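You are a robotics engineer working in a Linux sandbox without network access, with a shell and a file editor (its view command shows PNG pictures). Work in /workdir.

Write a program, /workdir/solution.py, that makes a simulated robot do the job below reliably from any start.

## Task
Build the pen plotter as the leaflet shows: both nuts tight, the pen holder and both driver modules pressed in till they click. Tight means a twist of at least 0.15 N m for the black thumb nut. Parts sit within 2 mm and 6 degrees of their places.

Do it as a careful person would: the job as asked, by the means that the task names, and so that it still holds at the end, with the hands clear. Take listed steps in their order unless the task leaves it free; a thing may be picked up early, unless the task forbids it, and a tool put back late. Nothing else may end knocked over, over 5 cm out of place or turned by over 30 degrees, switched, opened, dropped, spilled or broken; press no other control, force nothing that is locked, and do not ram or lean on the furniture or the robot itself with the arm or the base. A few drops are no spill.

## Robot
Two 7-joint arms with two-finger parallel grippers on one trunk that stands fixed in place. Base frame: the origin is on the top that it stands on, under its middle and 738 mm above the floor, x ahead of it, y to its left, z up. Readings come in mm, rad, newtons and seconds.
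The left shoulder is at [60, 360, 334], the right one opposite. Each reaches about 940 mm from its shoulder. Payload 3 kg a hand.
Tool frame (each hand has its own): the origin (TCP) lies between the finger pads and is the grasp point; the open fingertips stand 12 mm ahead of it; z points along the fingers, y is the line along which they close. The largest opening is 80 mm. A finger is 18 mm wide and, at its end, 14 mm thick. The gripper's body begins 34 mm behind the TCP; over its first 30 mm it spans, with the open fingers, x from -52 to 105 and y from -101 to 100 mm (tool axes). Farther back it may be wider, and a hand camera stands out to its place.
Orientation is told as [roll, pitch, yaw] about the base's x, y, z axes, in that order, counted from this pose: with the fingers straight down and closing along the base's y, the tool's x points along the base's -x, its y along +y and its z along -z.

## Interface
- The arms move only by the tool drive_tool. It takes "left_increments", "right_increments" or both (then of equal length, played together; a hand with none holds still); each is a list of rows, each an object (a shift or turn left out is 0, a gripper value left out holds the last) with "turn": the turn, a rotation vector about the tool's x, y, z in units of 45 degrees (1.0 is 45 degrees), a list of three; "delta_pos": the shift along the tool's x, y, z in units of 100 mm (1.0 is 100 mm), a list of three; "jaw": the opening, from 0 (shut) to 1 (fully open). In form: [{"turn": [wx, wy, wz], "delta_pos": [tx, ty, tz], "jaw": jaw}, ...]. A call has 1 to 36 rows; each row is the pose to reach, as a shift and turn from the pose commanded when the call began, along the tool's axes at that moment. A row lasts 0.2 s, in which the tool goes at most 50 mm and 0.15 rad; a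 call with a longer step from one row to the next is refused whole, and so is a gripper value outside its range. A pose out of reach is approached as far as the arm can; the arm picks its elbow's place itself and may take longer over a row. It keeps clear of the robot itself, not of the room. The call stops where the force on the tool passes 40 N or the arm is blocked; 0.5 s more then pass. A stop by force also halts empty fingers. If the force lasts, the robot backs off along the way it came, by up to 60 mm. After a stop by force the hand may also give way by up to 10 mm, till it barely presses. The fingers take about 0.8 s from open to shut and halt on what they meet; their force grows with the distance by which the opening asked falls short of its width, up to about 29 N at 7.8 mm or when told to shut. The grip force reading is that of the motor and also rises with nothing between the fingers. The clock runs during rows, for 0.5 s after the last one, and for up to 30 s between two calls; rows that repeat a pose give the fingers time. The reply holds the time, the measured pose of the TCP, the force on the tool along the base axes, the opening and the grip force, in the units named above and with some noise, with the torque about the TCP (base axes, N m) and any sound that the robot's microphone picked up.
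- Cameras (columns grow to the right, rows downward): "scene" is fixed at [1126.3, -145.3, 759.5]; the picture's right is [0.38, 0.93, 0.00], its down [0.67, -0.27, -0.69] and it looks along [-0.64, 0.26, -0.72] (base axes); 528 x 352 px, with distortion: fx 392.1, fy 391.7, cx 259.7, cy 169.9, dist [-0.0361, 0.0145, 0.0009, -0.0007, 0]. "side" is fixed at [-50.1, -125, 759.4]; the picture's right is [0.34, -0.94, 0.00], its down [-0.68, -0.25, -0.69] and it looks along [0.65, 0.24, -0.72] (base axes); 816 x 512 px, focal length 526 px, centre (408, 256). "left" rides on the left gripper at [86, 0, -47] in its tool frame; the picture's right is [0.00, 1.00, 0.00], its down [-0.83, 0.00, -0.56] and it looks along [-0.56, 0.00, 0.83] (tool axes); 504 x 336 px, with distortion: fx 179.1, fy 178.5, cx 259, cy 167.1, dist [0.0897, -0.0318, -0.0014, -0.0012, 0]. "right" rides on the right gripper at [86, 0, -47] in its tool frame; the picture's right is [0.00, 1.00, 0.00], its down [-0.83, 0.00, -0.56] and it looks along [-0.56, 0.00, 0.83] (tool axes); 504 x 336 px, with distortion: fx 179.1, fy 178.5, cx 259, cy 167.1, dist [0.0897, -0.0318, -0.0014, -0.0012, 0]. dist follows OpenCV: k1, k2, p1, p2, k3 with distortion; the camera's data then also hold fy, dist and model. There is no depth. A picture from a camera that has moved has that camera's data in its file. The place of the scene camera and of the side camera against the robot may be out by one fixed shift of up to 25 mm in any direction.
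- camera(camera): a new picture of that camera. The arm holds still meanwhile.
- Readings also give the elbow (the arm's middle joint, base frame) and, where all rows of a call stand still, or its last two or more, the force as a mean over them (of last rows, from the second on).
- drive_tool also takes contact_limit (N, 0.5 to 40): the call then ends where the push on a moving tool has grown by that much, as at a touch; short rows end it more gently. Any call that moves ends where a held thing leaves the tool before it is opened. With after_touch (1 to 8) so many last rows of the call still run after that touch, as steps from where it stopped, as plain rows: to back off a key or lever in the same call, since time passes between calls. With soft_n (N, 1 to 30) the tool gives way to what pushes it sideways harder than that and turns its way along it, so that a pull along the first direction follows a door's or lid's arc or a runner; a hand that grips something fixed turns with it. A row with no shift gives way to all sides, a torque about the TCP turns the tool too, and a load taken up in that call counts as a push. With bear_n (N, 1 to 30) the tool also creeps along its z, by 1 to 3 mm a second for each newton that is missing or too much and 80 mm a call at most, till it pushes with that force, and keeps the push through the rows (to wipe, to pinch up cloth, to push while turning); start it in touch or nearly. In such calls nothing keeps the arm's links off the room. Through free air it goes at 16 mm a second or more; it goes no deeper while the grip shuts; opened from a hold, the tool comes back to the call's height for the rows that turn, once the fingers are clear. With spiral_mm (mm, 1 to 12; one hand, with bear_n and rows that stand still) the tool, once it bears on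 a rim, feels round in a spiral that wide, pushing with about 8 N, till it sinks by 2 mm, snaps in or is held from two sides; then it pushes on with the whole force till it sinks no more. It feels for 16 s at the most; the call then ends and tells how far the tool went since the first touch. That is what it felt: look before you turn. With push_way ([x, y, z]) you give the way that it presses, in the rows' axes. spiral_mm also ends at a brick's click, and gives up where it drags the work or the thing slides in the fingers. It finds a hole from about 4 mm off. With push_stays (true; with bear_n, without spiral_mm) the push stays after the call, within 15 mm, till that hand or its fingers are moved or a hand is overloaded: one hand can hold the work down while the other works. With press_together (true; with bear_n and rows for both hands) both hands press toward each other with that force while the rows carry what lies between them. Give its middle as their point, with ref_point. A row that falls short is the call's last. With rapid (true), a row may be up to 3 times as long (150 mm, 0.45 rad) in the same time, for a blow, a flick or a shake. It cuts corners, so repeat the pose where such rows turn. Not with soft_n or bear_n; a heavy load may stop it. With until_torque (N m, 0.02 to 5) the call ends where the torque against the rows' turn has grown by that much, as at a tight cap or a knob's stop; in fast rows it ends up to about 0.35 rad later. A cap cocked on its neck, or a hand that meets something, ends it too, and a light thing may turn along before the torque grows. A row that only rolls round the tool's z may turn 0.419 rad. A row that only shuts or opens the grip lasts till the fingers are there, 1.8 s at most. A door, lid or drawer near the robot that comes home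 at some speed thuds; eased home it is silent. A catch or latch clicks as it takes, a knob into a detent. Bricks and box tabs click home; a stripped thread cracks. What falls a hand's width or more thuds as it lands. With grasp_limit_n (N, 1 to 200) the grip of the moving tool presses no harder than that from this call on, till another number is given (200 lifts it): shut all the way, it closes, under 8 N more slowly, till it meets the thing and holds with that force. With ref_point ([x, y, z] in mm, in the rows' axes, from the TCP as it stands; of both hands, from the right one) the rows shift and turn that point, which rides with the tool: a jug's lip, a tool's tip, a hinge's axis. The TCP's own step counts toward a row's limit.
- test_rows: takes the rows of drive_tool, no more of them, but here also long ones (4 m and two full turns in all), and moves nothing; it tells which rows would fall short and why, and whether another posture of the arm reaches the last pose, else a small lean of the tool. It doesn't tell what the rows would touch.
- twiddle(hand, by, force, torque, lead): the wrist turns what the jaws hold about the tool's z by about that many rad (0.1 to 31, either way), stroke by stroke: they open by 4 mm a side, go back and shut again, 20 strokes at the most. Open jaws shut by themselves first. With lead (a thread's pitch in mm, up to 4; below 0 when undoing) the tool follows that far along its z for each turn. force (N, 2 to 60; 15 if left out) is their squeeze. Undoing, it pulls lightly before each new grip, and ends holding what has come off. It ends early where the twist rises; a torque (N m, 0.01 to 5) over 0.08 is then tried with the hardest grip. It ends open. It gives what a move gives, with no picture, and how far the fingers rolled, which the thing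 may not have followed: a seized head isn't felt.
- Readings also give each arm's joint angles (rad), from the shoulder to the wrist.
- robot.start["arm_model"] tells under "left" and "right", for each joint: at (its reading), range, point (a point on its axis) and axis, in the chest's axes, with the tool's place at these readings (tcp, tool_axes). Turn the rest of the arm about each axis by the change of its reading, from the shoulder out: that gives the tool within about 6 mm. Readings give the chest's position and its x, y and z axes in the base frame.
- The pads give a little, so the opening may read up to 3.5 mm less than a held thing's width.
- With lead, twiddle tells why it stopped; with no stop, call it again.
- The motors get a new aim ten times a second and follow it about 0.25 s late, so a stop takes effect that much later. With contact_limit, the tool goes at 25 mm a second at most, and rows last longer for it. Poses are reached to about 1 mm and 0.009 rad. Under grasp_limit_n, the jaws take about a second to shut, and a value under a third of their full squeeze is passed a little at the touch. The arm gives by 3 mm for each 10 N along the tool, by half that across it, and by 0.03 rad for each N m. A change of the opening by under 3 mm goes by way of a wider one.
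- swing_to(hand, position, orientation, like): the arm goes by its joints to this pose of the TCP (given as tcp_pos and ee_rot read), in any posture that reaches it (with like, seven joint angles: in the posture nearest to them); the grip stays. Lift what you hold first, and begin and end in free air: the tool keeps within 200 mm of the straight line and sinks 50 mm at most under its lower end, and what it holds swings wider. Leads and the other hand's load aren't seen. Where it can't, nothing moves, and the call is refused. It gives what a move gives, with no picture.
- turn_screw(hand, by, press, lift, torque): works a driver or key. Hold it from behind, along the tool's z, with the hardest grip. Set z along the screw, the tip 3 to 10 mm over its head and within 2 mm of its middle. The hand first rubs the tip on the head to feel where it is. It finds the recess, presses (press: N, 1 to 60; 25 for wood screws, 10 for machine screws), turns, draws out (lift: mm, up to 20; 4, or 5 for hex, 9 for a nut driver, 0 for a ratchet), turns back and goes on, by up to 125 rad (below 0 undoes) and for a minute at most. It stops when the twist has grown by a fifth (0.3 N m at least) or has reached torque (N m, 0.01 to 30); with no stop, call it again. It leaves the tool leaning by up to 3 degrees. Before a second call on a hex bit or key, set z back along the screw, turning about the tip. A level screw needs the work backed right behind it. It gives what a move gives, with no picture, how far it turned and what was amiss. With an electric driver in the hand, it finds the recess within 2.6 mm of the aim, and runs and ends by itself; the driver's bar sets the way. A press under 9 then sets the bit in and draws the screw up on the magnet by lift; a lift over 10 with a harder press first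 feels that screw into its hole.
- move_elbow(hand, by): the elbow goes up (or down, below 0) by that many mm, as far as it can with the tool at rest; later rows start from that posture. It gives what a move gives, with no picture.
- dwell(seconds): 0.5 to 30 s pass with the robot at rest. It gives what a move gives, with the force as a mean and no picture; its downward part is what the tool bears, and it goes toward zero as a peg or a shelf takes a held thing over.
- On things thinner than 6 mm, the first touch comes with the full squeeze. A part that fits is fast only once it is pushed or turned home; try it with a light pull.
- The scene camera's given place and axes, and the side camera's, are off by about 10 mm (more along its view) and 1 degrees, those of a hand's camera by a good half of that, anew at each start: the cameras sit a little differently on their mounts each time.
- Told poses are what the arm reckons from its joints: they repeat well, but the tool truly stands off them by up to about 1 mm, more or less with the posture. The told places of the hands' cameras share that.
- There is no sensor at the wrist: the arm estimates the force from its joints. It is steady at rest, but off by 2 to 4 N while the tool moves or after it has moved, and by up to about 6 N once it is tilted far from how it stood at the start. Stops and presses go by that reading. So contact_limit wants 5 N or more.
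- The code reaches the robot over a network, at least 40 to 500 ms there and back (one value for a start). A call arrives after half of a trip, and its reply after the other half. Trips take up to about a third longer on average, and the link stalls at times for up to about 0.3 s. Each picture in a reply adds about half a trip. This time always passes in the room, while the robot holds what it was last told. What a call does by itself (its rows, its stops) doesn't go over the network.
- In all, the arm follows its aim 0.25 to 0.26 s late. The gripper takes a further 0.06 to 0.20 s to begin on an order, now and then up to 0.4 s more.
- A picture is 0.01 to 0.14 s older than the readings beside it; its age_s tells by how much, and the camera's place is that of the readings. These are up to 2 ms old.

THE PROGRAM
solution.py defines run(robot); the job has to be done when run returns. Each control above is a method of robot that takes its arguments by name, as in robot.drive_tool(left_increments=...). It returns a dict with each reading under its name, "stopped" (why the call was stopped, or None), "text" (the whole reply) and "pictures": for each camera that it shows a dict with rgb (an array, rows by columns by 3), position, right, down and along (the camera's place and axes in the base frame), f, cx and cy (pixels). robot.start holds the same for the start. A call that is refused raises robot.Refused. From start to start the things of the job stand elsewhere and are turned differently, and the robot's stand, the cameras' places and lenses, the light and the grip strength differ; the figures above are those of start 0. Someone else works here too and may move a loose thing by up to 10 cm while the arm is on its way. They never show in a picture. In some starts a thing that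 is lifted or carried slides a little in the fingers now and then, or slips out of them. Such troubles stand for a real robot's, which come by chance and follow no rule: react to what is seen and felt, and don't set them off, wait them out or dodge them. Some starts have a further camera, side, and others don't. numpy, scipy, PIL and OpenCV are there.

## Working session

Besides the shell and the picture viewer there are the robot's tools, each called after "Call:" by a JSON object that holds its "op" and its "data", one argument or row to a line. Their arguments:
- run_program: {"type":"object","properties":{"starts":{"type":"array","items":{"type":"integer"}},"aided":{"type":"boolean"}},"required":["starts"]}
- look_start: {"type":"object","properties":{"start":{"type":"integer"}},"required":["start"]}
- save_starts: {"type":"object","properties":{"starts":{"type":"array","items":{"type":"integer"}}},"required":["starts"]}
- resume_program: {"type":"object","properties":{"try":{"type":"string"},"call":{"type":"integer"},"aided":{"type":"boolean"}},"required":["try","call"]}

Start 0 reads:
time: 0.0
left_tcp_pos: [530.4, 455.8, 295.2]
left_ee_rot: [0.0, 0.0, 0.0]
left_ft_force: [0.0, 0.0, 0.0]
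left_wrist_torque: [0.0, 0.0, 0.0]
left_finger_gap: 80.0
left_grasp_force: 0.1
left_joint angles: [-0.204, -0.157, 0.003, 2.351, 0.0, 0.948, -0.202]
left_elbow: [90.9, 366.1, 659.0]
right_tcp_pos: [519.8, -72.0, 330.4]
right_ee_rot: [0.0, 0.0, 0.0]
right_ft_force: [0.0, 0.0, 0.0]
right_wrist_torque: [0.0, 0.0, 0.0]
right_finger_gap: 80.0
right_grasp_force: 0.1
right_joint angles: [0.478, -0.012, 0.08, 2.089, 0.002, 1.065, 0.559]
right_elbow: [126.2, -318.0, 651.0]
chest position: [-0.0, -0.1, 334.0]
chest axes: [[1.0, 0.0, 0.0], [0.0, 1.0, 0.0], [0.0, 0.0, 1.0]]
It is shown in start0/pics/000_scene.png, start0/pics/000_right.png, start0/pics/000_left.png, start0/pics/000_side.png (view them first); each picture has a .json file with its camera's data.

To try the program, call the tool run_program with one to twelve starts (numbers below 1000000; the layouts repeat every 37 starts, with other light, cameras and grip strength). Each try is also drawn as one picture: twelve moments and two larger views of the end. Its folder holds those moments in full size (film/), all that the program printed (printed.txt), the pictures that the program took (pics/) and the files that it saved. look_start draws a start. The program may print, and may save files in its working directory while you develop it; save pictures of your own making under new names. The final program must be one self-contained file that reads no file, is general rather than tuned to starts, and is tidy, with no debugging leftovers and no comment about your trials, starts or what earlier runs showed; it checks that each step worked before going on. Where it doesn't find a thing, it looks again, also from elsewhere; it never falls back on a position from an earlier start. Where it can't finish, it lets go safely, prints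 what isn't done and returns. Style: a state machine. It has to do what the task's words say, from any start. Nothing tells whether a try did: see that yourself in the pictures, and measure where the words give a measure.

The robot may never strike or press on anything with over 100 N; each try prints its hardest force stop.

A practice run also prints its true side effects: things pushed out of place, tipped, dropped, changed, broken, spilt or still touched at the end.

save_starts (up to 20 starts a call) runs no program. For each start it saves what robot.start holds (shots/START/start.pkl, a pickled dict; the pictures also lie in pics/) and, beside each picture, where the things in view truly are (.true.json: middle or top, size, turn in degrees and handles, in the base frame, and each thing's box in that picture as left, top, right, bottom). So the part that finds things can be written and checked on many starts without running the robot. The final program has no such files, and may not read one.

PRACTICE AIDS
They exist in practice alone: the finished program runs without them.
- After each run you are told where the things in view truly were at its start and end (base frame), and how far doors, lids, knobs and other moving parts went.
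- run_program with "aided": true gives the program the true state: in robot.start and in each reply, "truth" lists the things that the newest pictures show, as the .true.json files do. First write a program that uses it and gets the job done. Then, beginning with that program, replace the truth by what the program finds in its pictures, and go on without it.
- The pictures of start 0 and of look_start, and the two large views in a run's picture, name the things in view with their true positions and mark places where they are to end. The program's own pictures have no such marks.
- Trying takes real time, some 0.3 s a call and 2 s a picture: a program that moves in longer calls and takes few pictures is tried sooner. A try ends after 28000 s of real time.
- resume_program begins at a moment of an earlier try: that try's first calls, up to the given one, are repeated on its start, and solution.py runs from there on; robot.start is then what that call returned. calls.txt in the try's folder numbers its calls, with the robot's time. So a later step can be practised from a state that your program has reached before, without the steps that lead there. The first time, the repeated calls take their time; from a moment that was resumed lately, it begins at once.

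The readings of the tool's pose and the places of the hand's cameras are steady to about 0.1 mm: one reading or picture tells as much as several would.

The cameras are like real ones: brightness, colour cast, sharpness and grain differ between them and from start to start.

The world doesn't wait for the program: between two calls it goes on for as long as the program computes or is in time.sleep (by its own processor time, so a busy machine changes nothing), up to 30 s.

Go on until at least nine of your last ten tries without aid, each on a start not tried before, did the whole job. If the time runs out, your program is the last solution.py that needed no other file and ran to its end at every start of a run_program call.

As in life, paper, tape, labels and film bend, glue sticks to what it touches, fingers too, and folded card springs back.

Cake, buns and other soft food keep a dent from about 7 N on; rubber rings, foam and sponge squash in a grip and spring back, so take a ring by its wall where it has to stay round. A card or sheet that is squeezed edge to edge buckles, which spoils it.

```bash
cd /workdir; ls -laR . | head -50; cat start0/pics/*.json; nproc; free -g; python3 -c "import cv2, scipy, numpy; print(cv2.__version__, scipy.__version__, numpy.__version__)"
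```

```text
.:
total 16
drwxr-xr-x  4 agent agent 4096 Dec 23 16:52 .
drwxr-xr-x 22 root  root  4096 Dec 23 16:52 ..
drwxr-xr-x  2 agent agent 4096 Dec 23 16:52 pics
drwxr-xr-x  3 agent agent 4096 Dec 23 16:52 start0

./pics:
total 8
drwxr-xr-x 2 agent agent 4096 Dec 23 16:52 .
drwxr-xr-x 4 agent agent 4096 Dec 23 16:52 ..

./start0:
total 12
drwxr-xr-x 3 agent agent 4096 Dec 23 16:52 .
drwxr-xr-x 4 agent agent 4096 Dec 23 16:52 ..
drwxr-xr-x 2 agent agent 4096 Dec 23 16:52 pics

./start0/pics:
total 1528
drwxr-xr-x 2 agent agent   4096 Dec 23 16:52 .
drwxr-xr-x 3 agent agent   4096 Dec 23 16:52 ..
-rw-r--r-- 1 agent agent    269 Jan  1  1970 000_left.json
-rw-r--r-- 1 agent agent 267273 Jan  1  1970 000_left.png
-rw-r--r-- 1 agent agent    273 Jan  1  1970 000_right.json
-rw-r--r-- 1 agent agent 243390 Jan  1  1970 000_right.png
-rw-r--r-- 1 agent agent    274 Jan  1  1970 000_scene.json
-rw-r--r-- 1 agent agent 321675 Jan  1  1970 000_scene.png
-rw-r--r-- 1 agent agent    195 Jan  1  1970 000_side.json
-rw-r--r-- 1 agent agent 696520 Jan  1  1970 000_side.png
{"position": [444.4, 455.3, 342.2], "right": [0.0007, 1.0, 0.0004], "down": [0.8266, -0.0008, 0.5629], "along": [0.5629, 0.0, -0.8266], "f": 179.1, "cx": 259.0, "cy": 167.1, "fy": 178.5, "dist": [0.0897, -0.0318, -0.0014, -0.0012, 0], "model": "radial", "age_s": 0.044}{"position": [435.1, -72.0, 378.9], "right": [0.0005, 1.0, 0.0002], "down": [0.8264, -0.0006, 0.5631], "along": [0.5631, -0.0001, -0.8264], "f": 179.1, "cx": 259.0, "cy": 167.1, "fy": 178.5, "dist": [0.0897, -0.0318, -0.0014, -0.0012, 0], "model": "radial", "age_s": 0.014}{"position": [1126.3, -145.3, 759.5], "right": [0.3779, 0.9258, 0.0], "down": [0.6672, -0.2723, -0.6933], "along": [-0.6419, 0.262, -0.7206], "f": 392.1, "cx": 259.7, "cy": 169.9,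 "fy": 391.7, "dist": [-0.0361, 0.0145, 0.0009, -0.0007, 0], "model": "radial", "age_s": 0.073}{"position": [-50.1, -125.0, 759.4], "right": [0.3407, -0.9402, 0.0], "down": [-0.6797, -0.2463, -0.6909], "along": [0.6495, 0.2354, -0.723], "f": 525.5, "cx": 408.0, "cy": 256.0, "age_s": 0.052}2
               total        used        free      shared  buff/cache   available
Mem:               3           0           3           0           0           3
Swap:              0           0           0
4.12.0 1.16.1 2.3.5
```

View /workdir/start0/pics/000_scene.png

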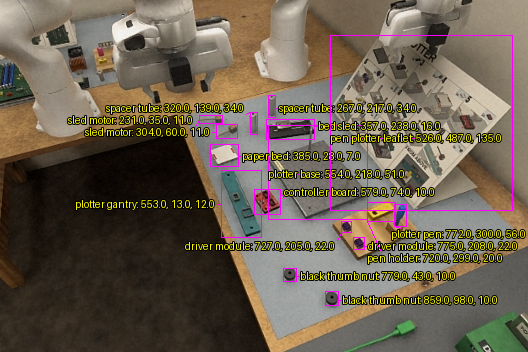

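View /workdir/start0/pics/000_right.png

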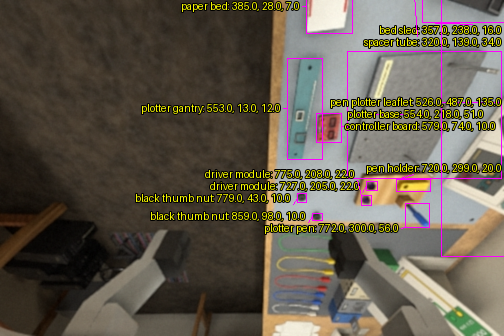

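View /workdir/start0/pics/000_left.png

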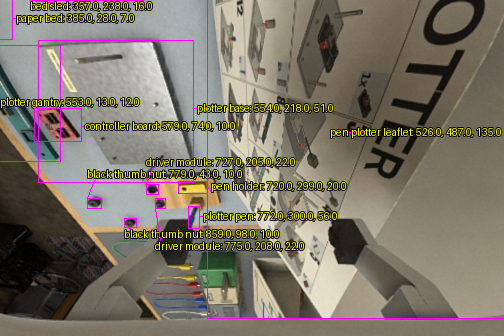

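View /workdir/start0/pics/000_side.png

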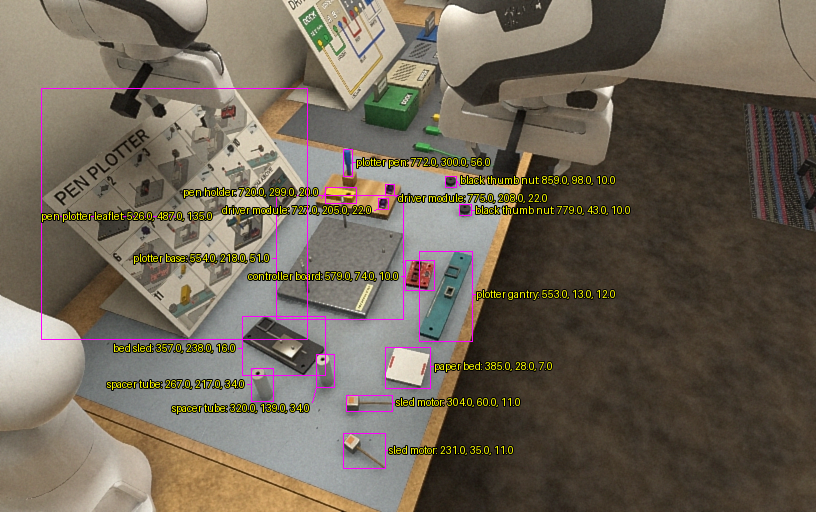

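Call:
{"op": "save_starts", "data": {
  "starts": [0,1,2,3,4,5,6,7,8,9,10,11,12,13,14,15,16,17,18,19]
}}

```text
shots/0: start.pkl, pics/000_scene.true.json, pics/000_right.true.json, pics/000_left.true.json, pics/000_side.true.json
shots/1: start.pkl, pics/000_scene.true.json, pics/000_right.true.json, pics/000_left.true.json, pics/000_side.true.json
shots/2: start.pkl, pics/000_scene.true.json, pics/000_right.true.json, pics/000_left.true.json, pics/000_side.true.json
shots/3: start.pkl, pics/000_scene.true.json, pics/000_right.true.json, pics/000_left.true.json, pics/000_side.true.json
shots/4: start.pkl, pics/000_scene.true.json, pics/000_right.true.json, pics/000_left.true.json, pics/000_side.true.json
shots/5: start.pkl, pics/000_scene.true.json, pics/000_right.true.json, pics/000_left.true.json, pics/000_side.true.json
shots/6: start.pkl, pics/000_scene.true.json, pics/000_right.true.json, pics/000_left.true.json, pics/000_side.true.json
shots/7: start.pkl, pics/000_scene.true.json, pics/000_right.true.json, pics/000_left.true.json, pics/000_side.true.json
shots/8: start.pkl, pics/000_scene.true.json, pics/000_right.true.json, pics/000_left.true.json, pics/000_side.true.json
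shots/9: start.pkl, pics/000_scene.true.json, pics/000_right.true.json, pics/000_left.true.json, pics/000_side.true.json
shots/10: start.pkl, pics/000_scene.true.json, pics/000_right.true.json, pics/000_left.true.json, pics/000_side.true.json
shots/11: start.pkl, pics/000_scene.true.json, pics/000_right.true.json, pics/000_left.true.json, pics/000_side.true.json
shots/12: start.pkl, pics/000_scene.true.json, pics/000_right.true.json, pics/000_left.true.json, pics/000_side.true.json
shots/13: start.pkl, pics/000_scene.true.json, pics/000_right.true.json, pics/000_left.true.json, pics/000_side.true.json
shots/14: start.pkl, pics/000_scene.true.json, pics/000_right.true.json, pics/000_left.true.json, pics/000_side.true.json
shots/15: start.pkl, pics/000_scene.true.json, pics/000_right.true.json, pics/000_left.true.json, pics/000_side.true.json
shots/16: start.pkl, pics/000_scene.true.json, pics/000_right.true.json, pics/000_left.true.json, pics/000_side.true.json
shots/17: start.pkl, pics/000_scene.true.json, pics/000_right.true.json, pics/000_left.true.json, pics/000_side.true.json
shots/18: start.pkl, pics/000_scene.true.json, pics/000_right.true.json, pics/000_left.true.json, pics/000_side.true.json
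shots/19: start.pkl, pics/000_scene.true.json, pics/000_right.true.json, pics/000_left.true.json, pics/000_side.true.json
```

Call:
{"op": "save_starts", "data": {
  "starts": [20,21,22,23,24,25,26,27,28,29,30,31,32,33,34,35,36]
}}

```text
shots/20: start.pkl, pics/000_scene.true.json, pics/000_right.true.json, pics/000_left.true.json, pics/000_side.true.json
shots/21: start.pkl, pics/000_scene.true.json, pics/000_right.true.json, pics/000_left.true.json, pics/000_side.true.json
shots/22: start.pkl, pics/000_scene.true.json, pics/000_right.true.json, pics/000_left.true.json, pics/000_side.true.json
shots/23: start.pkl, pics/000_scene.true.json, pics/000_right.true.json, pics/000_left.true.json, pics/000_side.true.json
shots/24: start.pkl, pics/000_scene.true.json, pics/000_right.true.json, pics/000_left.true.json, pics/000_side.true.json
shots/25: start.pkl, pics/000_scene.true.json, pics/000_right.true.json, pics/000_left.true.json, pics/000_side.true.json
shots/26: start.pkl, pics/000_scene.true.json, pics/000_right.true.json, pics/000_left.true.json, pics/000_side.true.json
shots/27: start.pkl, pics/000_scene.true.json, pics/000_right.true.json, pics/000_left.true.json, pics/000_side.true.json
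shots/28: start.pkl, pics/000_scene.true.json, pics/000_right.true.json, pics/000_left.true.json, pics/000_side.true.json
shots/29: start.pkl, pics/000_scene.true.json, pics/000_right.true.json, pics/000_left.true.json, pics/000_side.true.json
shots/30: start.pkl, pics/000_scene.true.json, pics/000_right.true.json, pics/000_left.true.json, pics/000_side.true.json
shots/31: start.pkl, pics/000_scene.true.json, pics/000_right.true.json, pics/000_left.true.json, pics/000_side.true.json
shots/32: start.pkl, pics/000_scene.true.json, pics/000_right.true.json, pics/000_left.true.json, pics/000_side.true.json
shots/33: start.pkl, pics/000_scene.true.json, pics/000_right.true.json, pics/000_left.true.json, pics/000_side.true.json
shots/34: start.pkl, pics/000_scene.true.json, pics/000_right.true.json, pics/000_left.true.json, pics/000_side.true.json
shots/35: start.pkl, pics/000_scene.true.json, pics/000_right.true.json, pics/000_left.true.json, pics/000_side.true.json
shots/36: start.pkl, pics/000_scene.true.json, pics/000_right.true.json, pics/000_left.true.json, pics/000_side.true.json
```

```bash
cd /workdir; ls shots/0 shots/0/pics; cat shots/0/pics/000_side.true.json; python3 -c "
import pickle
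d=pickle.load(open('shots/0/start.pkl','rb'))
for k,v in d.items():
    if k=='pictures':
        for c,p in v.items(): print(c,{a:(b if a!='rgb' else b.shape) for a,b in p.items()})
    else: print(k,repr(v))
"
```

```text
shots/0:
pics
start.pkl

shots/0/pics:
000_left.json
000_left.png
000_left.true.json
000_right.json
000_right.png
000_right.true.json
000_scene.json
000_scene.png
000_scene.true.json
000_side.json
000_side.png
000_side.true.json
{"time_s": 0.0, "things": [{"name": "plotter base", "centre": [554.0, 218.0, 51.0], "size": [212.0, 170.0, 98.0], "yaw": 2.0, "tilt": 0, "foot_top_z": [2.0, 100.0], "box": [276, 195, 403, 319]}, {"name": "bed sled", "centre": [357.0, 238.0, 16.0], "size": [56.0, 130.0, 28.0], "yaw": -11.0, "tilt": 0, "foot_top_z": [2.0, 30.0], "box": [242, 316, 325, 375]}, {"name": "paper bed", "centre": [385.0, 28.0, 7.0], "size": [58.0, 58.0, 9.0], "yaw": 5.0, "tilt": 0, "foot_top_z": [2.0, 11.0], "box": [385, 347, 430, 388]}, {"name": "plotter gantry", "centre": [553.0, 13.0, 12.0], "size": [202.0, 36.0, 20.0], "yaw": -1.0, "tilt": 0, "foot_top_z": [2.0, 22.0], "box": [419, 251, 472, 341]}, {"name": "sled motor", "centre": [304.0, 60.0, 11.0], "size": [18.0, 68.0, 18.0], "yaw": 18.0, "tilt": 0, "foot_top_z": [2.0, 20.0], "box": [346, 395, 392, 411]}, {"name": "spacer tube", "centre": [320.0, 139.0, 34.0], "size": [20.0, 20.0, 64.0], "yaw": 12.0, "tilt": 0, "foot_top_z": [2.0, 66.0], "box": [316, 354, 334, 387]}, {"name": "sled motor", "centre": [231.0, 35.0, 11.0], "size": [18.0, 68.0, 18.0], "yaw": -16.0, "tilt": 0, "foot_top_z": [2.0, 20.0], "box": [343, 433, 385, 468]}, {"name": "spacer tube", "centre": [267.0, 217.0, 34.0], "size": [20.0, 20.0, 64.0], "yaw": -31.0, "tilt": 0, "foot_top_z": [2.0, 66.0], "box": [251, 368, 273, 401]}, {"name":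 "controller board", "centre": [579.0, 74.0, 10.0], "size": [58.0, 42.0, 16.0], "yaw": 6.0, "tilt": 0, "foot_top_z": [2.0, 18.0], "box": [405, 260, 434, 290]}, {"name": "plotter pen", "centre": [772.0, 300.0, 56.0], "size": [15.0, 15.0, 95.0], "yaw": 4.0, "tilt": 0, "foot_top_z": [8.0, 103.0], "box": [343, 149, 352, 176]}, {"name": "black thumb nut", "centre": [779.0, 43.0, 10.0], "size": [24.0, 24.0, 15.0], "yaw": 22.0, "tilt": 0, "foot_top_z": [2.0, 17.0], "box": [459, 204, 471, 215]}, {"name": "black thumb nut", "centre": [859.0, 98.0, 10.0], "size": [24.0, 24.0, 15.0], "yaw": -8.0, "tilt": 0, "foot_top_z": [2.0, 17.0], "box": [445, 176, 456, 187]}, {"name": "driver module", "centre": [727.0, 205.0, 22.0], "size": [20.0, 15.0, 21.0], "yaw": 4.0, "tilt": 0, "foot_top_z": [11.0, 32.0], "box": [378, 198, 388, 209]}, {"name": "driver module", "centre": [775.0, 208.0, 22.0], "size": [20.0, 15.0, 21.0], "yaw": 4.0, "tilt": 0, "foot_top_z": [11.0, 32.0], "box": [385, 184, 394, 195]}, {"name": "pen holder", "centre": [720.0, 299.0, 20.0], "size": [22.0, 60.0, 24.0], "yaw": 4.0, "tilt": 0, "foot_top_z": [8.0, 32.0], "box": [325, 187, 356, 203]}, {"name": "pen plotter leaflet", "centre": [526.0, 487.0, 135.0], "size": [420.0, 193.0, 265.0], "yaw": -1.0, "tilt": 0, "foot_top_z": [2.0, 267.0], "box": [41, 88, 307, 339]}]}stopped None
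text 'time: 0.0\nleft_tcp_pos: [530.4, 455.8, 295.2]\nleft_ee_rot: [0.0, 0.0, 0.0]\nleft_ft_force: [0.0, 0.0, 0.0]\nleft_wrist_torque: [0.0, 0.0, 0.0]\nleft_finger_gap: 80.0\nleft_grasp_force: 0.1\nleft_joint angles: [-0.204, -0.157, 0.003, 2.351, 0.0, 0.948, -0.202]\nleft_elbow: [90.9, 366.1, 659.0]\nright_tcp_pos: [519.8, -72.0, 330.4]\nright_ee_rot: [0.0, 0.0, 0.0]\nright_ft_force: [0.0, 0.0, 0.0]\nright_wrist_torque: [0.0, 0.0, 0.0]\nright_finger_gap: 80.0\nright_grasp_force: 0.1\nright_joint angles: [0.478, -0.012, 0.08, 2.089, 0.002, 1.065, 0.559]\nright_elbow: [126.2, -318.0, 651.0]\nchest position: [-0.0, -0.1, 334.0]\nchest axes: [[1.0, 0.0, 0.0], [0.0, 1.0, 0.0], [0.0, 0.0, 1.0]]'
time 0.0
left_tcp_pos [530.4, 455.8, 295.2]
left_ee_rot [0.0, 0.0, 0.0]
left_ft_force [0.0, 0.0, 0.0]
left_wrist_torque [0.0, 0.0, 0.0]
left_finger_gap 80.0
left_grasp_force 0.1
left_joint angles [-0.204, -0.157, 0.003, 2.351, 0.0, 0.948, -0.202]
left_elbow [90.9, 366.1, 659.0]
right_tcp_pos [519.8, -72.0, 330.4]
right_ee_rot [0.0, 0.0, 0.0]
right_ft_force [0.0, 0.0, 0.0]
right_wrist_torque [0.0, 0.0, 0.0]
right_finger_gap 80.0
right_grasp_force 0.1
right_joint angles [0.478, -0.012, 0.08, 2.089, 0.002, 1.065, 0.559]
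right_elbow [126.2, -318.0, 651.0]
chest position [-0.0, -0.1, 334.0]
chest axes [[1.0, 0.0, 0.0], [0.0, 1.0, 0.0], [0.0, 0.0, 1.0]]
scene {'position': array([1126.3, -145.3,  759.5]), 'right': array([0.3779, 0.9258, 0.    ]), 'down': array([ 0.6672, -0.2723, -0.6933]), 'along': array([-0.6419,  0.262 , -0.7206]), 'f': 392.1, 'cx': 259.7, 'cy': 169.9, 'fy': 391.7, 'dist': array([-0.0361,  0.0145,  0.0009, -0.0007,  0.    ]), 'model': 'radial', 'age_s': 0.073, 'rgb': (352, 528, 3)}
right {'position': array([435.1, -72. , 378.9]), 'right': array([5.e-04, 1.e+00, 2.e-04]), 'down': array([ 8.264e-01, -6.000e-04,  5.631e-01]), 'along': array([ 5.631e-01, -1.000e-04, -8.264e-01]), 'f': 179.1, 'cx': 259.0, 'cy': 167.1, 'fy': 178.5, 'dist': array([ 0.0897, -0.0318, -0.0014, -0.0012,  0.    ]), 'model': 'radial', 'age_s': 0.014, 'rgb': (336, 504, 3)}
left {'position': array([444.4, 455.3, 342.2]), 'right': array([7.e-04, 1.e+00, 4.e-04]), 'down': array([ 8.266e-01, -8.000e-04,  5.629e-01]), 'along': array([ 0.5629,  0.    , -0.8266]), 'f': 179.1, 'cx': 259.0, 'cy': 167.1, 'fy': 178.5, 'dist': array([ 0.0897, -0.0318, -0.0014, -0.0012,  0.    ]), 'model': 'radial', 'age_s': 0.044, 'rgb': (336, 504, 3)}
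side {'position': array([ -50.1, -125. ,  759.4]), 'right': array([ 0.3407, -0.9402,  0.    ]), 'down': array([-0.6797, -0.2463, -0.6909]), 'along': array([ 0.6495,  0.2354, -0.723 ]), 'f': 525.5, 'cx': 408.0, 'cy': 256.0, 'age_s': 0.052, 'rgb': (512, 816, 3)}
arm_model {'left': {'at': [-0.20473, -0.15743, 0.00384, 2.35061, 0.00052, 0.94824, -0.20176], 'range': [[-2.86234, 2.86234], [-1.72788, 1.72788], [-2.86234, 2.86234], [0.10472, 3.03687], [-2.86234, 2.86234], [-0.57596, 3.12414], [-3.64774, 2.07694]], 'point': [[60.0, 360.0, 0.0], [60.0, 360.0, 0.0], [11.5, 349.9, 312.1], [91.3, 366.2, 325.1], [444.1, 438.2, 168.2], [444.1, 438.2, 168.2], [530.4, 455.8, 61.2]], 'axis': [[0.0, 0.0, -1.0], [-0.2033, 0.9791, 0.0], [0.1536, 0.0319, -0.9876], [-0.1996, 0.9799, 0.0006], [-0.7961, -0.1625, 0.583], [-0.1999, 0.9798, 0.0002], [-0.0001, -0.0002, 1.0]], 'slides': [False, False, False, False, False, False, False], 'tcp': [530.4, 455.8, -38.8], 'tool_axes': [[-1.0, 0.0006, -0.0001], [0.0006, 1.0, 0.0002], [0.0001, 0.0002, -1.0]]}, 'right': {'at': [0.47805, -0.01239, 0.08081, 2.08829, 0.0014, 1.06552, 0.55885], 'range': [[-2.86234, 2.86234], [-1.72788, 1.72788], [-2.86234, 2.86234], [0.10472, 3.03687], [-2.86234, 2.86234], [-0.57596, 3.12414], [-3.64774, 2.07694]], 'point': [[60.0, -360.0, 0.0], [60.0, -360.0, 0.0], [56.5, -361.8, 316.0], [126.5, -318.1, 317.0], [445.3, -118.8, 203.4], [445.3, -118.8, 203.4], [520.0, -72.2, 96.4]], 'axis': [[0.0, 0.0, 1.0], [-0.4601, 0.8879, 0.0], [-0.011, -0.0057, 0.9999], [-0.5302, 0.8479, -0.001], [0.7423, 0.4635, -0.4839], [-0.5296, 0.8483, 0.0003], [0.0, 0.0003, -1.0]], 'slides': [False, False, False, False, False, False, False], 'tcp': [520.0, -72.2, -3.6], 'tool_axes': [[-1.0, 0.0007, 0.0], [0.0007, 1.0, 0.0003], [0.0, 0.0003, -1.0]]}}
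```

```bash
cd /workdir; mkdir -p dev v; cat > dev/mont.py <<'E'
import pickle,cv2,numpy as np,sys
def mont(ims,cols,scale=1):
    h=max(i.shape[0] for i in ims); w=max(i.shape[1] for i in ims)
    rows=(len(ims)+cols-1)//cols
    M=np.zeros((rows*h,cols*w,3),np.uint8)
    for k,i in enumerate(ims):
        M[k//cols*h:k//cols*h+i.shape[0],k%cols*w:k%cols*w+i.shape[1]]=i
    if scale!=1: M=cv2.resize(M,None,fx=scale,fy=scale,interpolation=cv2.INTER_CUBIC if scale>1 else cv2.INTER_AREA)
    return M
E
python3 - <<'E'
import sys; sys.path.insert(0,'dev')
from mont import *
import json
ims=[]
for s in range(37):
    d=pickle.load(open(f'shots/{s}/start.pkl','rb'))
    print(s,list(d['pictures']),d['left_tcp_pos'],d['right_tcp_pos'],d['left_ee_rot'],d['right_ee_rot'],d['chest position'],d['pictures']['scene']['position'], d['pictures']['left']['f'], d['pictures']['left']['rgb'].shape)
    ims.append(d['pictures']['scene']['rgb'][:,:,::-1])
cv2.imwrite('v/scenes0.png',mont(ims[:12],3))
cv2.imwrite('v/scenes1.png',mont(ims[12:24],3))
cv2.imwrite('v/scenes2.png',mont(ims[24:36],3))
d=pickle.load(open(f'shots/0/start.pkl','rb'))
cv2.imwrite('v/side0.png',mont([d['pictures']['side']['rgb'][:,:,::-1]],1,2))
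E
```

```text
0 ['scene', 'right', 'left', 'side'] [530.4, 455.8, 295.2] [519.8, -72.0, 330.4] [0.0, 0.0, 0.0] [0.0, 0.0, 0.0] [-0.0, -0.1, 334.0] [1126.3 -145.3  759.5] 179.1 (336, 504, 3)
1 ['scene', 'right', 'left', 'side'] [424.9, 364.6, 340.5] [539.0, -98.2, 364.3] [0.0, 0.0, 0.0] [0.0, 0.0, 0.0] [0.0, 0.0, 333.9] [ 945.8 -473.   596.4] 179.1 (336, 504, 3)
2 ['scene', 'right', 'left', 'side'] [430.7, 302.5, 344.1] [539.4, -149.0, 280.8] [0.0, 0.0, 0.0] [0.0, 0.002, -0.002] [0.0, -0.0, 334.0] [1242.8 -186.5  668.3] 179.1 (336, 504, 3)
3 ['scene', 'right', 'left', 'side'] [460.1, 318.6, 298.6] [514.7, -113.2, 343.1] [0.0, 0.002, -0.002] [0.0, 0.0, -0.002] [0.1, 0.0, 334.2] [1080.8 -184.8  798.7] 179.1 (336, 504, 3)
4 ['scene', 'right', 'left', 'side'] [522.6, 369.1, 277.2] [552.7, -89.6, 327.2] [0.0, -0.002, -0.002] [0.0, 0.0, 0.0] [-0.1, -0.0, 334.0] [1259.  -147.9  606.8] 179.1 (336, 504, 3)
5 ['scene', 'right', 'left', 'side'] [477.2, 473.2, 331.9] [638.4, -42.6, 330.5] [0.0, 0.0, 0.0] [0.0, -0.002, 0.0] [0.2, -0.1, 334.1] [1006.7  282.3  823.1] 179.1 (336, 504, 3)
6 ['scene', 'right', 'left', 'side'] [546.5, 387.0, 367.0] [571.7, -106.3, 368.5] [0.0, 0.0, -0.002] [0.0, 0.0, 0.0] [0.0, 0.0, 334.0] [1157.1   26.1  686.4] 179.1 (336, 504, 3)
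7 ['scene', 'right', 'left', 'side'] [543.5, 394.2, 319.3] [615.6, -107.9, 367.5] [0.0, -0.002, 0.0] [0.0, 0.0, 0.0] [0.1, 0.1, 334.1] [1034.2 -380.3  586.6] 179.1 (336, 504, 3)
8 ['scene', 'right', 'left', 'side'] [541.2, 358.8, 295.9] [482.2, -48.5, 363.1] [0.0, 0.0, 0.0] [0.0, 0.0, 0.002] [0.1, -0.0, 333.9] [ 935.1 -464.9  617.6] 179.1 (336, 504, 3)
9 ['scene', 'right', 'left', 'side'] [545.5, 430.9, 374.1] [501.3, -148.1, 308.8] [0.0, 0.0, 0.0] [0.0, 0.0, 0.0] [-0.1, -0.0, 334.1] [1129.6 -244.6  624.8] 179.1 (336, 504, 3)
10 ['scene', 'right', 'left', 'side'] [531.3, 335.0, 345.1] [553.5, -84.8, 320.6] [0.0, 0.0, 0.0] [0.0, -0.002, 0.001] [-0.2, -0.0, 333.9] [1206.  -141.   601.5] 179.1 (336, 504, 3)
11 ['scene', 'right', 'left', 'side'] [536.7, 349.7, 354.5] [583.0, -99.4, 381.8] [0.0, -0.002, 0.002] [0.0, 0.0, 0.0] [-0.0, 0.1, 334.0] [1023.7 -324.3  794.5] 179.1 (336, 504, 3)
12 ['scene', 'right', 'left', 'side'] [480.8, 432.3, 320.2] [479.6, -72.9, 380.5] [0.002, -0.002, -0.002] [0.0, 0.0, 0.002] [-0.1, -0.2, 334.1] [1294.6 -451.1  965.9] 179.1 (336, 504, 3)
13 ['scene', 'right', 'left', 'side'] [460.6, 266.7, 341.8] [584.6, -142.0, 287.1] [0.002, 0.002, -0.003] [0.0, 0.0, 0.0] [-0.0, -0.1, 333.9] [ -71.5 -171.6  680.2] 179.1 (336, 504, 3)
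14 ['scene', 'right', 'left', 'side'] [512.7, 434.2, 280.3] [553.8, -82.0, 334.8] [0.0, 0.0, -0.002] [0.0, 0.0, 0.0] [0.2, -0.1, 334.0] [1100.3 -163.4  750.7] 179.1 (336, 504, 3)
15 ['scene', 'right', 'left', 'side'] [489.0, 270.2, 363.7] [479.6, -73.0, 353.4] [0.0, 0.0, 0.0] [0.0, 0.0, -0.002] [-0.1, 0.1, 334.1] [1095.6 -162.8  778.6] 179.1 (336, 504, 3)
16 ['scene', 'right', 'left', 'side'] [542.4, 341.9, 338.9] [551.8, -163.1, 312.8] [0.0, 0.0, -0.002] [0.0, 0.0, -0.002] [0.0, -0.1, 333.9] [1027.1 -210.4  773.6] 179.1 (336, 504, 3)
17 ['scene', 'right', 'left', 'side'] [543.7, 394.1, 291.9] [505.3, -91.0, 335.3] [0.0, 0.0, 0.0] [0.0, 0.0, 0.0] [-0.1, 0.0, 333.9] [1073.5 -212.2  767. ] 179.1 (336, 504, 3)
18 ['scene', 'right', 'left', 'side'] [544.0, 363.6, 281.1] [615.2, -108.2, 344.1] [0.0, 0.002, 0.0] [0.0, 0.0, 0.0] [0.1, 0.0, 334.0] [1098.4  208.3  810.3] 179.1 (336, 504, 3)
19 ['scene', 'right', 'left', 'side'] [472.7, 364.2, 371.7] [650.1, -98.0, 281.1] [0.0, 0.0, -0.001] [0.0, -0.002, -0.002] [-0.0, -0.1, 334.1] [   3.7 -206.4  763.7] 179.1 (336, 504, 3)
20 ['scene', 'right', 'left', 'side'] [526.6, 445.6, 336.7] [660.5, -152.3, 370.7] [0.0, 0.002, -0.002] [0.0, 0.0, 0.0] [0.1, 0.1, 333.8] [1360.4 -405.5  787.6] 179.1 (336, 504, 3)
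21 ['scene', 'right', 'left', 'side'] [442.7, 342.9, 336.1] [643.8, -87.7, 293.3] [0.0, 0.0, 0.0] [0.0, -0.002, 0.0] [0.0, -0.0, 334.1] [  7.   -2.8 794.7] 179.1 (336, 504, 3)
22 ['scene', 'right', 'left', 'side'] [565.7, 405.3, 282.5] [607.4, -165.9, 339.5] [0.0, 0.002, 0.002] [-0.002, 0.002, -0.002] [0.1, 0.1, 334.0] [1463.8 -341.2  820.5] 179.1 (336, 504, 3)
23 ['scene', 'right', 'left', 'side'] [458.3, 374.5, 337.4] [552.5, -85.2, 335.3] [0.0, 0.004, 0.0] [0.002, 0.003, -0.002] [-0.0, 0.0, 334.0] [1091.8 -245.6  748.1] 179.1 (336, 504, 3)
24 ['scene', 'right', 'left', 'side'] [478.9, 342.8, 349.2] [602.8, -114.0, 316.9] [0.0, 0.0, 0.0] [0.0, -0.001, 0.0] [-0.0, -0.0, 334.0] [-141.6 -249.1  580.4] 179.1 (336, 504, 3)
25 ['scene', 'right', 'left', 'side'] [518.4, 273.1, 380.7] [637.4, -222.2, 276.8] [0.0, 0.0, 0.0] [0.0, 0.0, 0.0] [0.2, 0.0, 334.0] [1001.8   24.8  877. ] 179.1 (336, 504, 3)
26 ['scene', 'right', 'left', 'side'] [571.6, 394.1, 373.4] [548.3, -111.4, 291.6] [0.004, -0.002, -0.002] [0.0, -0.002, 0.005] [-0.1, -0.1, 334.0] [1316.2 -192.2 1050.8] 179.1 (336, 504, 3)
27 ['scene', 'right', 'left', 'side'] [558.3, 384.9, 331.6] [652.0, -121.5, 291.4] [0.0, 0.0, 0.0] [0.0, 0.0, 0.0] [0.3, 0.0, 333.9] [  -3.6 -202.7  793.9] 179.1 (336, 504, 3)
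28 ['scene', 'right', 'left', 'side'] [615.5, 323.2, 308.0] [604.5, -170.5, 321.4] [0.002, 0.002, 0.0] [0.0, 0.0, 0.002] [0.0, 0.0, 334.0] [-200.4 -193.6  584.3] 179.1 (336, 504, 3)
29 ['scene', 'right', 'left', 'side'] [455.4, 350.6, 314.8] [565.1, -111.9, 367.6] [0.0, 0.002, 0.002] [0.0, 0.0, 0.0] [0.0, -0.0, 334.1] [1398.4 -123.   978. ] 179.1 (336, 504, 3)
30 ['scene', 'right', 'left', 'side'] [479.5, 385.5, 277.9] [556.2, -131.7, 353.2] [0.0, 0.0, 0.0] [0.0, 0.0, 0.0] [0.0, -0.1, 334.0] [1233.9  -56.4  618.3] 179.1 (336, 504, 3)
31 ['scene', 'right', 'left', 'side'] [490.5, 271.9, 348.0] [555.4, -68.3, 278.2] [-0.001, 0.0, 0.002] [0.0, 0.0, 0.0] [0.1, 0.0, 334.0] [ -62.8 -125.4  812.9] 179.1 (336, 504, 3)
32 ['scene', 'right', 'left', 'side'] [435.3, 283.4, 332.4] [660.0, -191.7, 328.4] [-0.002, -0.002, 0.002] [0.0, 0.0, 0.0] [0.0, -0.0, 334.3] [1190.9 -196.6  656.5] 179.1 (336, 504, 3)
33 ['scene', 'right', 'left', 'side'] [525.7, 391.5, 358.9] [518.4, -70.9, 331.6] [0.0, 0.0, 0.0] [0.0, 0.0, 0.0] [-0.1, -0.1, 333.9] [1062.9 -355.2  652.1] 179.1 (336, 504, 3)
34 ['scene', 'right', 'left', 'side'] [453.6, 356.2, 374.6] [648.6, -145.7, 349.5] [0.0, 0.0, 0.0] [0.0, 0.0, -0.002] [-0.1, -0.2, 334.0] [1132.     3.   782.9] 179.1 (336, 504, 3)
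35 ['scene', 'right', 'left', 'side'] [526.6, 417.2, 301.0] [557.1, -53.0, 325.0] [0.0, 0.0, 0.0] [0.0, 0.0, 0.001] [0.0, 0.1, 334.0] [ 980.6 -395.4  577.8] 179.1 (336, 504, 3)
36 ['scene', 'right', 'left', 'side'] [506.1, 408.0, 297.8] [619.5, -185.4, 340.9] [0.0, 0.0, -0.002] [0.0, 0.0, 0.003] [-0.1, -0.1, 333.8] [1122.7 -276.5  727.3] 179.1 (336, 504, 3)
```

View /workdir/v/scenes0.png

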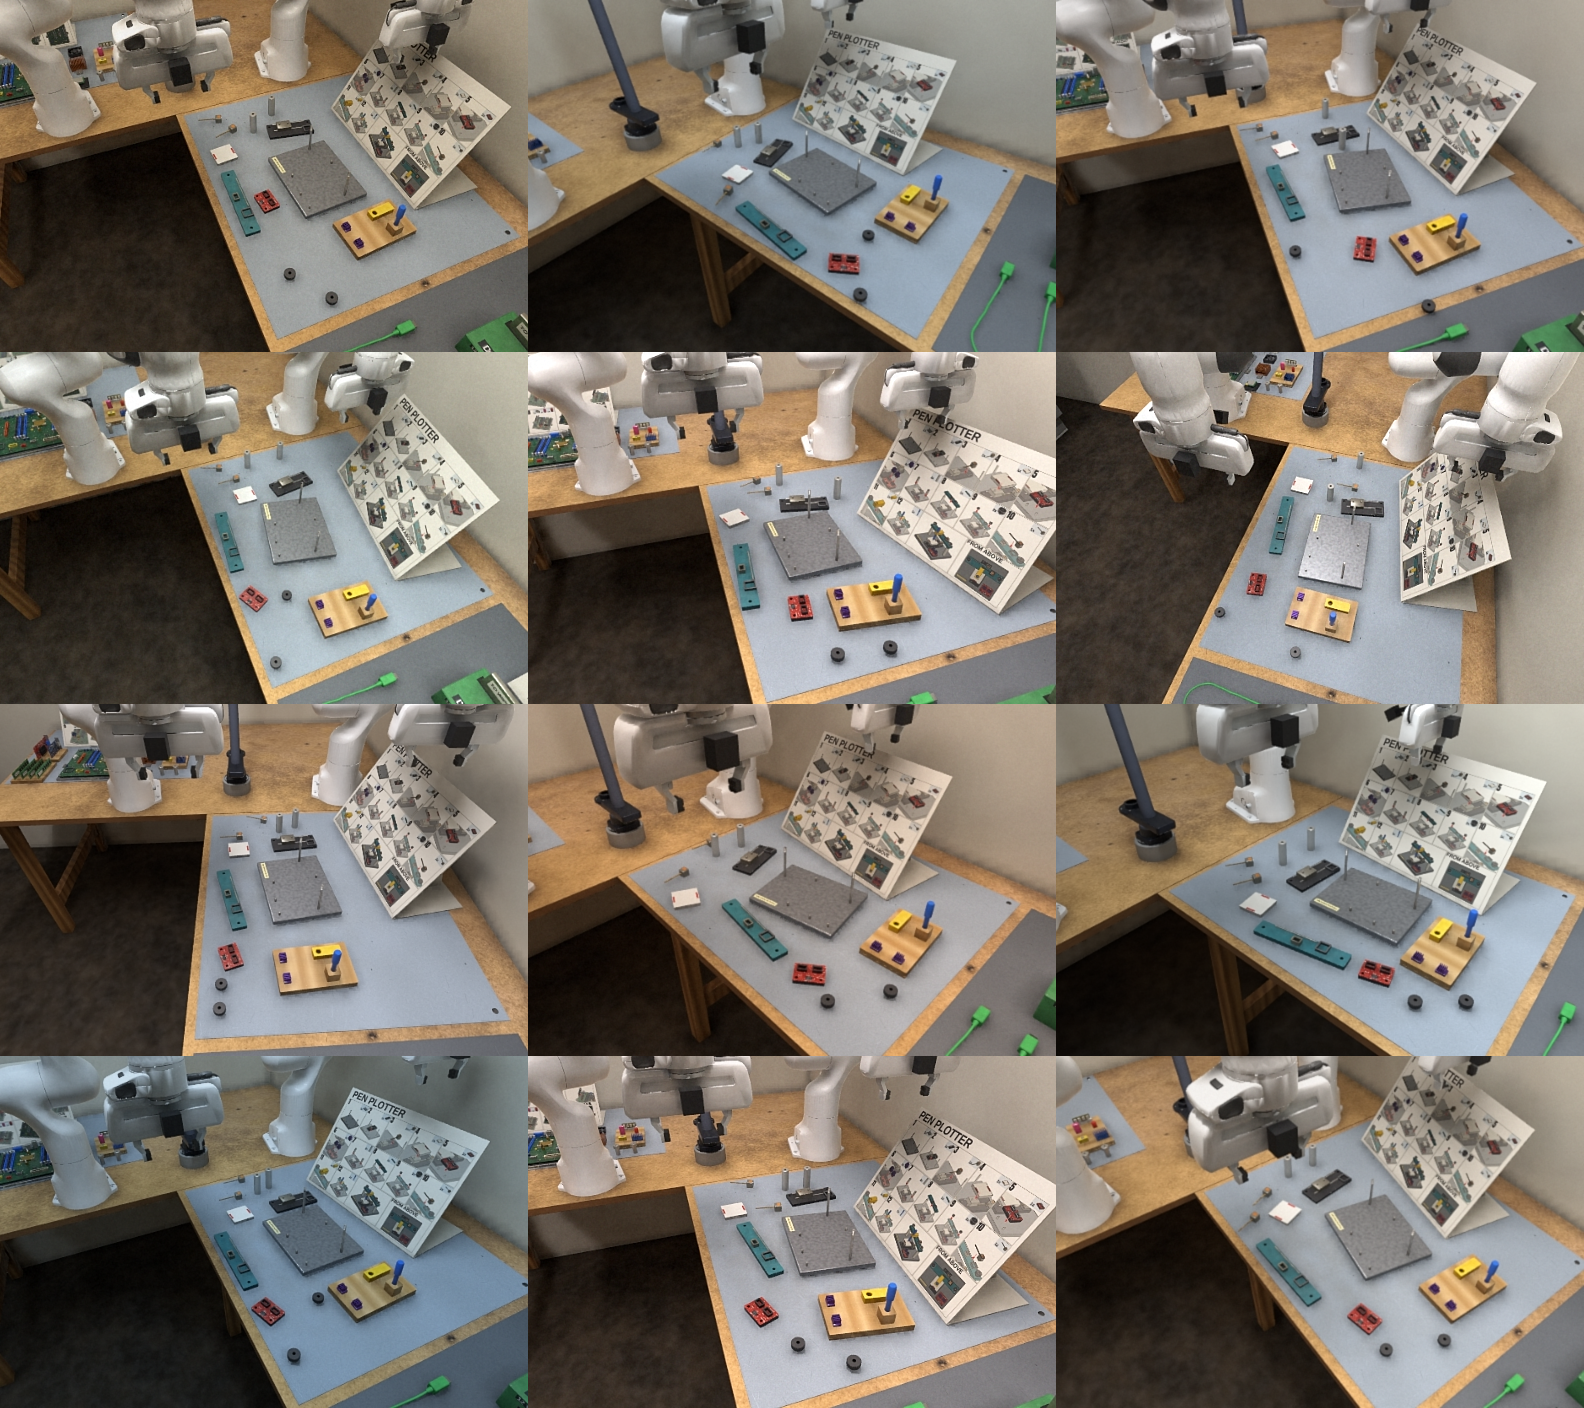

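View /workdir/v/side0.png

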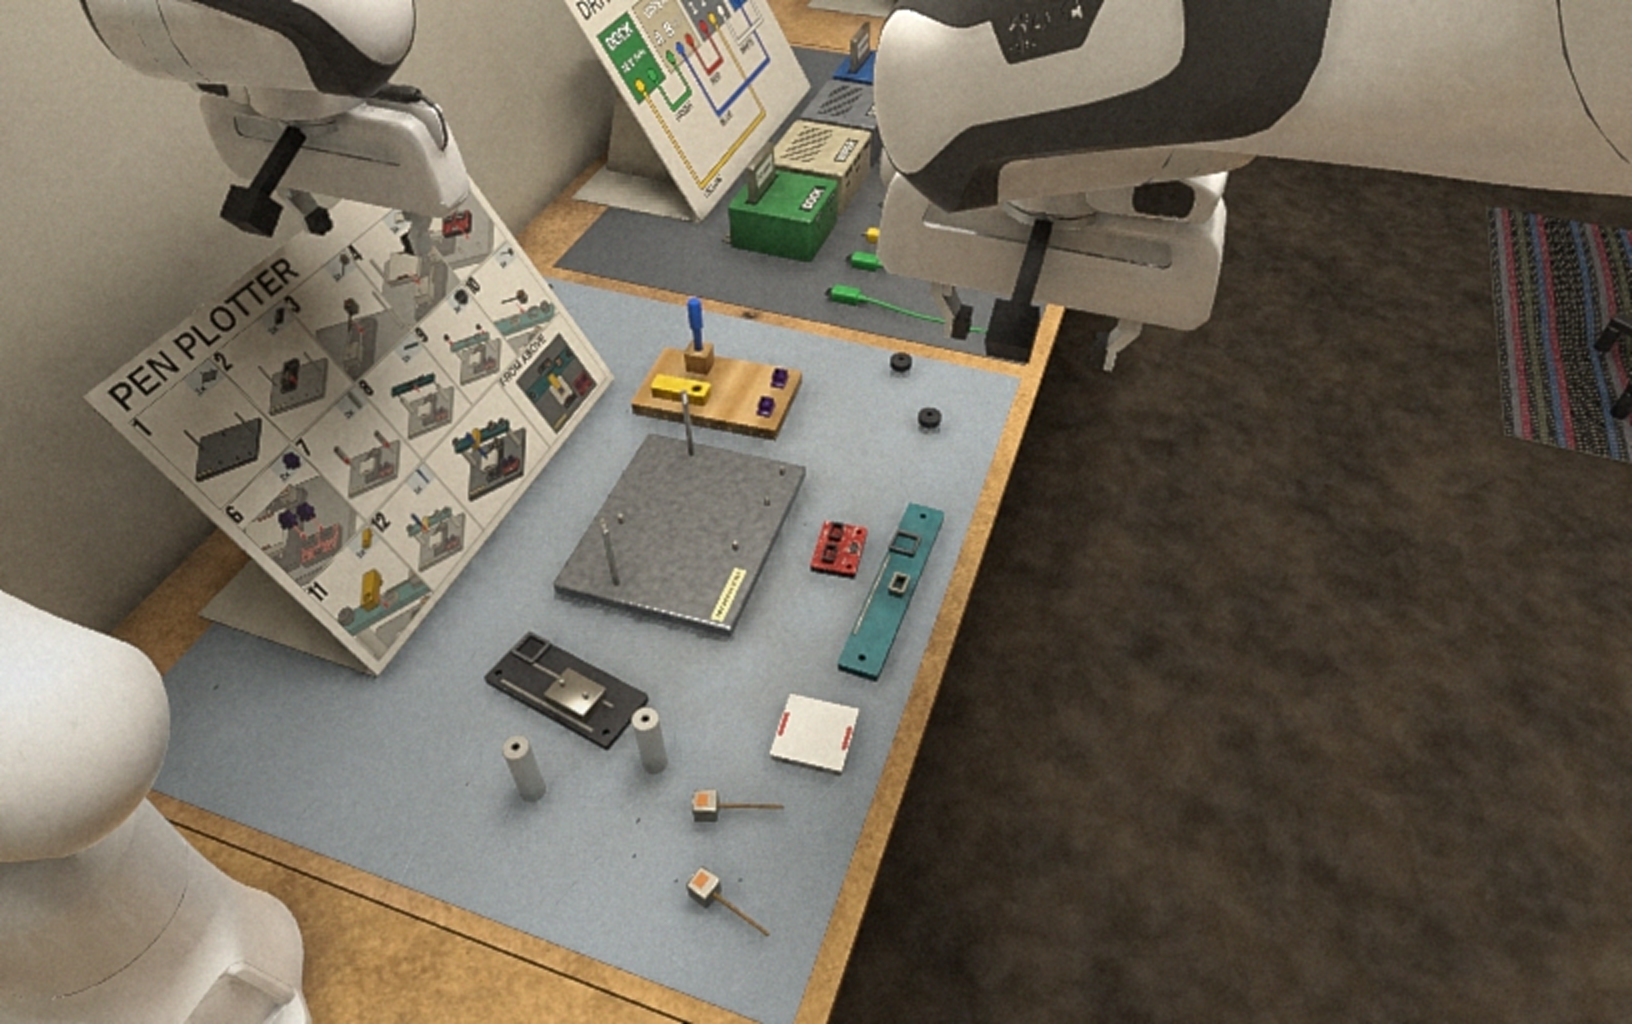

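```bash
cd /workdir; python3 - <<'E'
import json,glob,numpy as np,collections
A=collections.defaultdict(list)
for s in range(37):
    T={}
    for f in glob.glob(f'shots/{s}/pics/*.true.json'):
        for t in json.load(open(f))['things']:
            T[(t['name'],tuple(t['centre']))]=t
    row=[]
    for (n,c),t in sorted(T.items()):
        A[n].append(list(c)+[t['yaw']]+t['size'])
    print(s,len(T),end='; ')
print()
for n,a in A.items():
    a=np.array(a); print(n,len(a),a.min(0),a.max(0))
print(np.array(A['plotter base'])[:,[0,1,3]].T)
print(np.array(A['pen plotter leaflet'])[:,[0,1,3]].T)
E
```

```text
0 16; 1 16; 2 16; 3 16; 4 16; 5 16; 6 16; 7 16; 8 16; 9 16; 10 16; 11 16; 12 16; 13 16; 14 16; 15 16; 16 16; 17 16; 18 16; 19 16; 20 16; 21 16; 22 16; 23 16; 24 16; 25 16; 26 16; 27 16; 28 16; 29 16; 30 16; 31 16; 32 16; 33 16; 34 16; 35 16; 36 16; 
bed sled 37 [319. 153.  16. -18.  56. 130.  28.] [398. 258.  16.  21.  56. 130.  28.]
black thumb nut 74 [645. -72.   8. -38.  24.  24.  15.] [906. 193.  10.  33.  24.  24.  15.]
controller board 37 [579. -56.  10. -31.  58.  42.  16.] [741.  87.  10.  39.  58.  42.  16.]
driver module 74 [682.  79.  22. -29.  20.  15.  21.] [820. 210.  22.  20.  20.  15.  21.]
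paper bed 37 [335. -48.   7. -26.  58.  58.   9.] [426.  89.   7.  24.  58.  58.   9.]
pen holder 37 [683. 173.  20. -29.  22.  60.  24.] [775. 299.  20.  20.  22.  60.  24.]
pen plotter leaflet 37 [393. 373. 135. -12. 420. 193. 265.] [655. 487. 135.  15. 420. 193. 265.]
plotter base 37 [510. 107.  51. -12. 212. 170.  98.] [569. 218.  51.  14. 212. 170.  98.]
plotter gantry 37 [493. -54.  12. -20. 202.  36.  20.] [588.  43.  12.  13. 202.  36.  20.]
plotter pen 37 [735. 174.  56. -29.  15.  15.  95.] [824. 300.  56.  20.  15.  15.  95.]
sled motor 74 [189. -49.  11. -31.  18.  68.  18.] [384. 194.  11.  35.  18.  68.  18.]
spacer tube 74 [207.  94.  34. -38.  20.  20.  64.] [396. 305.  34.  38.  20.  20.  64.]
[[554. 522. 536. 527. 529. 544. 520. 549. 551. 531. 534. 546. 525. 523.
  531. 541. 552. 561. 523. 531. 512. 530. 518. 538. 510. 553. 525. 531.
  522. 556. 518. 535. 526. 549. 540. 569. 540.]
 [218. 168. 172. 140. 115. 216. 152. 170. 176. 149. 183. 179. 185. 171.
  187. 130. 159. 154. 124. 130. 164. 129. 145. 140. 128. 107. 127. 175.
  121. 145. 134. 123. 184. 165. 153. 158. 161.]
 [  2. -10. -10. -12.   1.   4.   8.  11.   4.   1.  -7. -12.   6.  12.
   -3.  -3.  -3.  -4.   9.  14.   4.   1.   2.  11.   0.  -1.  -6.   1.
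    0.   3.  -1.   5.   7.  -8.  -1.   1.   2.]]
[[526. 480. 447. 574. 619. 426. 413. 476. 551. 479. 629. 461. 576. 511.
  611. 425. 522. 586. 602. 428. 526. 518. 614. 549. 475. 563. 640. 511.
  397. 593. 529. 393. 539. 434. 474. 558. 655.]
 [487. 438. 427. 432. 423. 476. 433. 421. 416. 400. 403. 441. 444. 424.
  435. 387. 429. 407. 387. 379. 452. 440. 392. 428. 378. 444. 416. 385.
  373. 442. 422. 418. 447. 432. 430. 427. 409.]
 [ -1.  -9.   6.  -9.  15.   8.   8.  -8.  -6.   7.  -2. -12.  -9.   2.
   -6.   9.  -5. -11.   5.  -8.   6.  -4.   2.   0.   1.  11.  15.   3.
   -7.   8.   2.  -4.  -3.  -7.  10.  -3.  -4.]]
```

Call:
{"op": "look_start", "data": {
  "start": 1
}}

```text
time: 0.0
left_tcp_pos: [424.9, 364.6, 340.5]
left_ee_rot: [0.0, 0.0, 0.0]
left_ft_force: [0.0, 0.0, 0.0]
left_wrist_torque: [0.0, 0.0, 0.0]
left_finger_gap: 79.9
left_grasp_force: 0.0
left_joint angles: [0.002, -0.579, -0.014, 2.609, -0.009, 1.112, -0.005]
left_elbow: [-44.1, 361.0, 643.9]
right_tcp_pos: [539.0, -98.2, 364.3]
right_ee_rot: [0.0, 0.0, 0.0]
right_ft_force: [0.0, 0.0, 0.0]
right_wrist_torque: [0.0, 0.0, 0.0]
right_finger_gap: 79.9
right_grasp_force: 0.0
right_joint angles: [0.417, -0.028, 0.082, 2.018, 0.003, 1.152, 0.497]
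right_elbow: [124.0, -324.0, 652.0]
chest position: [0.0, 0.0, 333.9]
chest axes: [[1.0, 0.0, 0.0], [0.0, 1.0, 0.0], [0.0, 0.0, 1.0]]
pictures: runs/003_start1/pics/000_scene.png, runs/003_start1/pics/000_right.png, runs/003_start1/pics/000_left.png, runs/003_start1/pics/000_side.png
```

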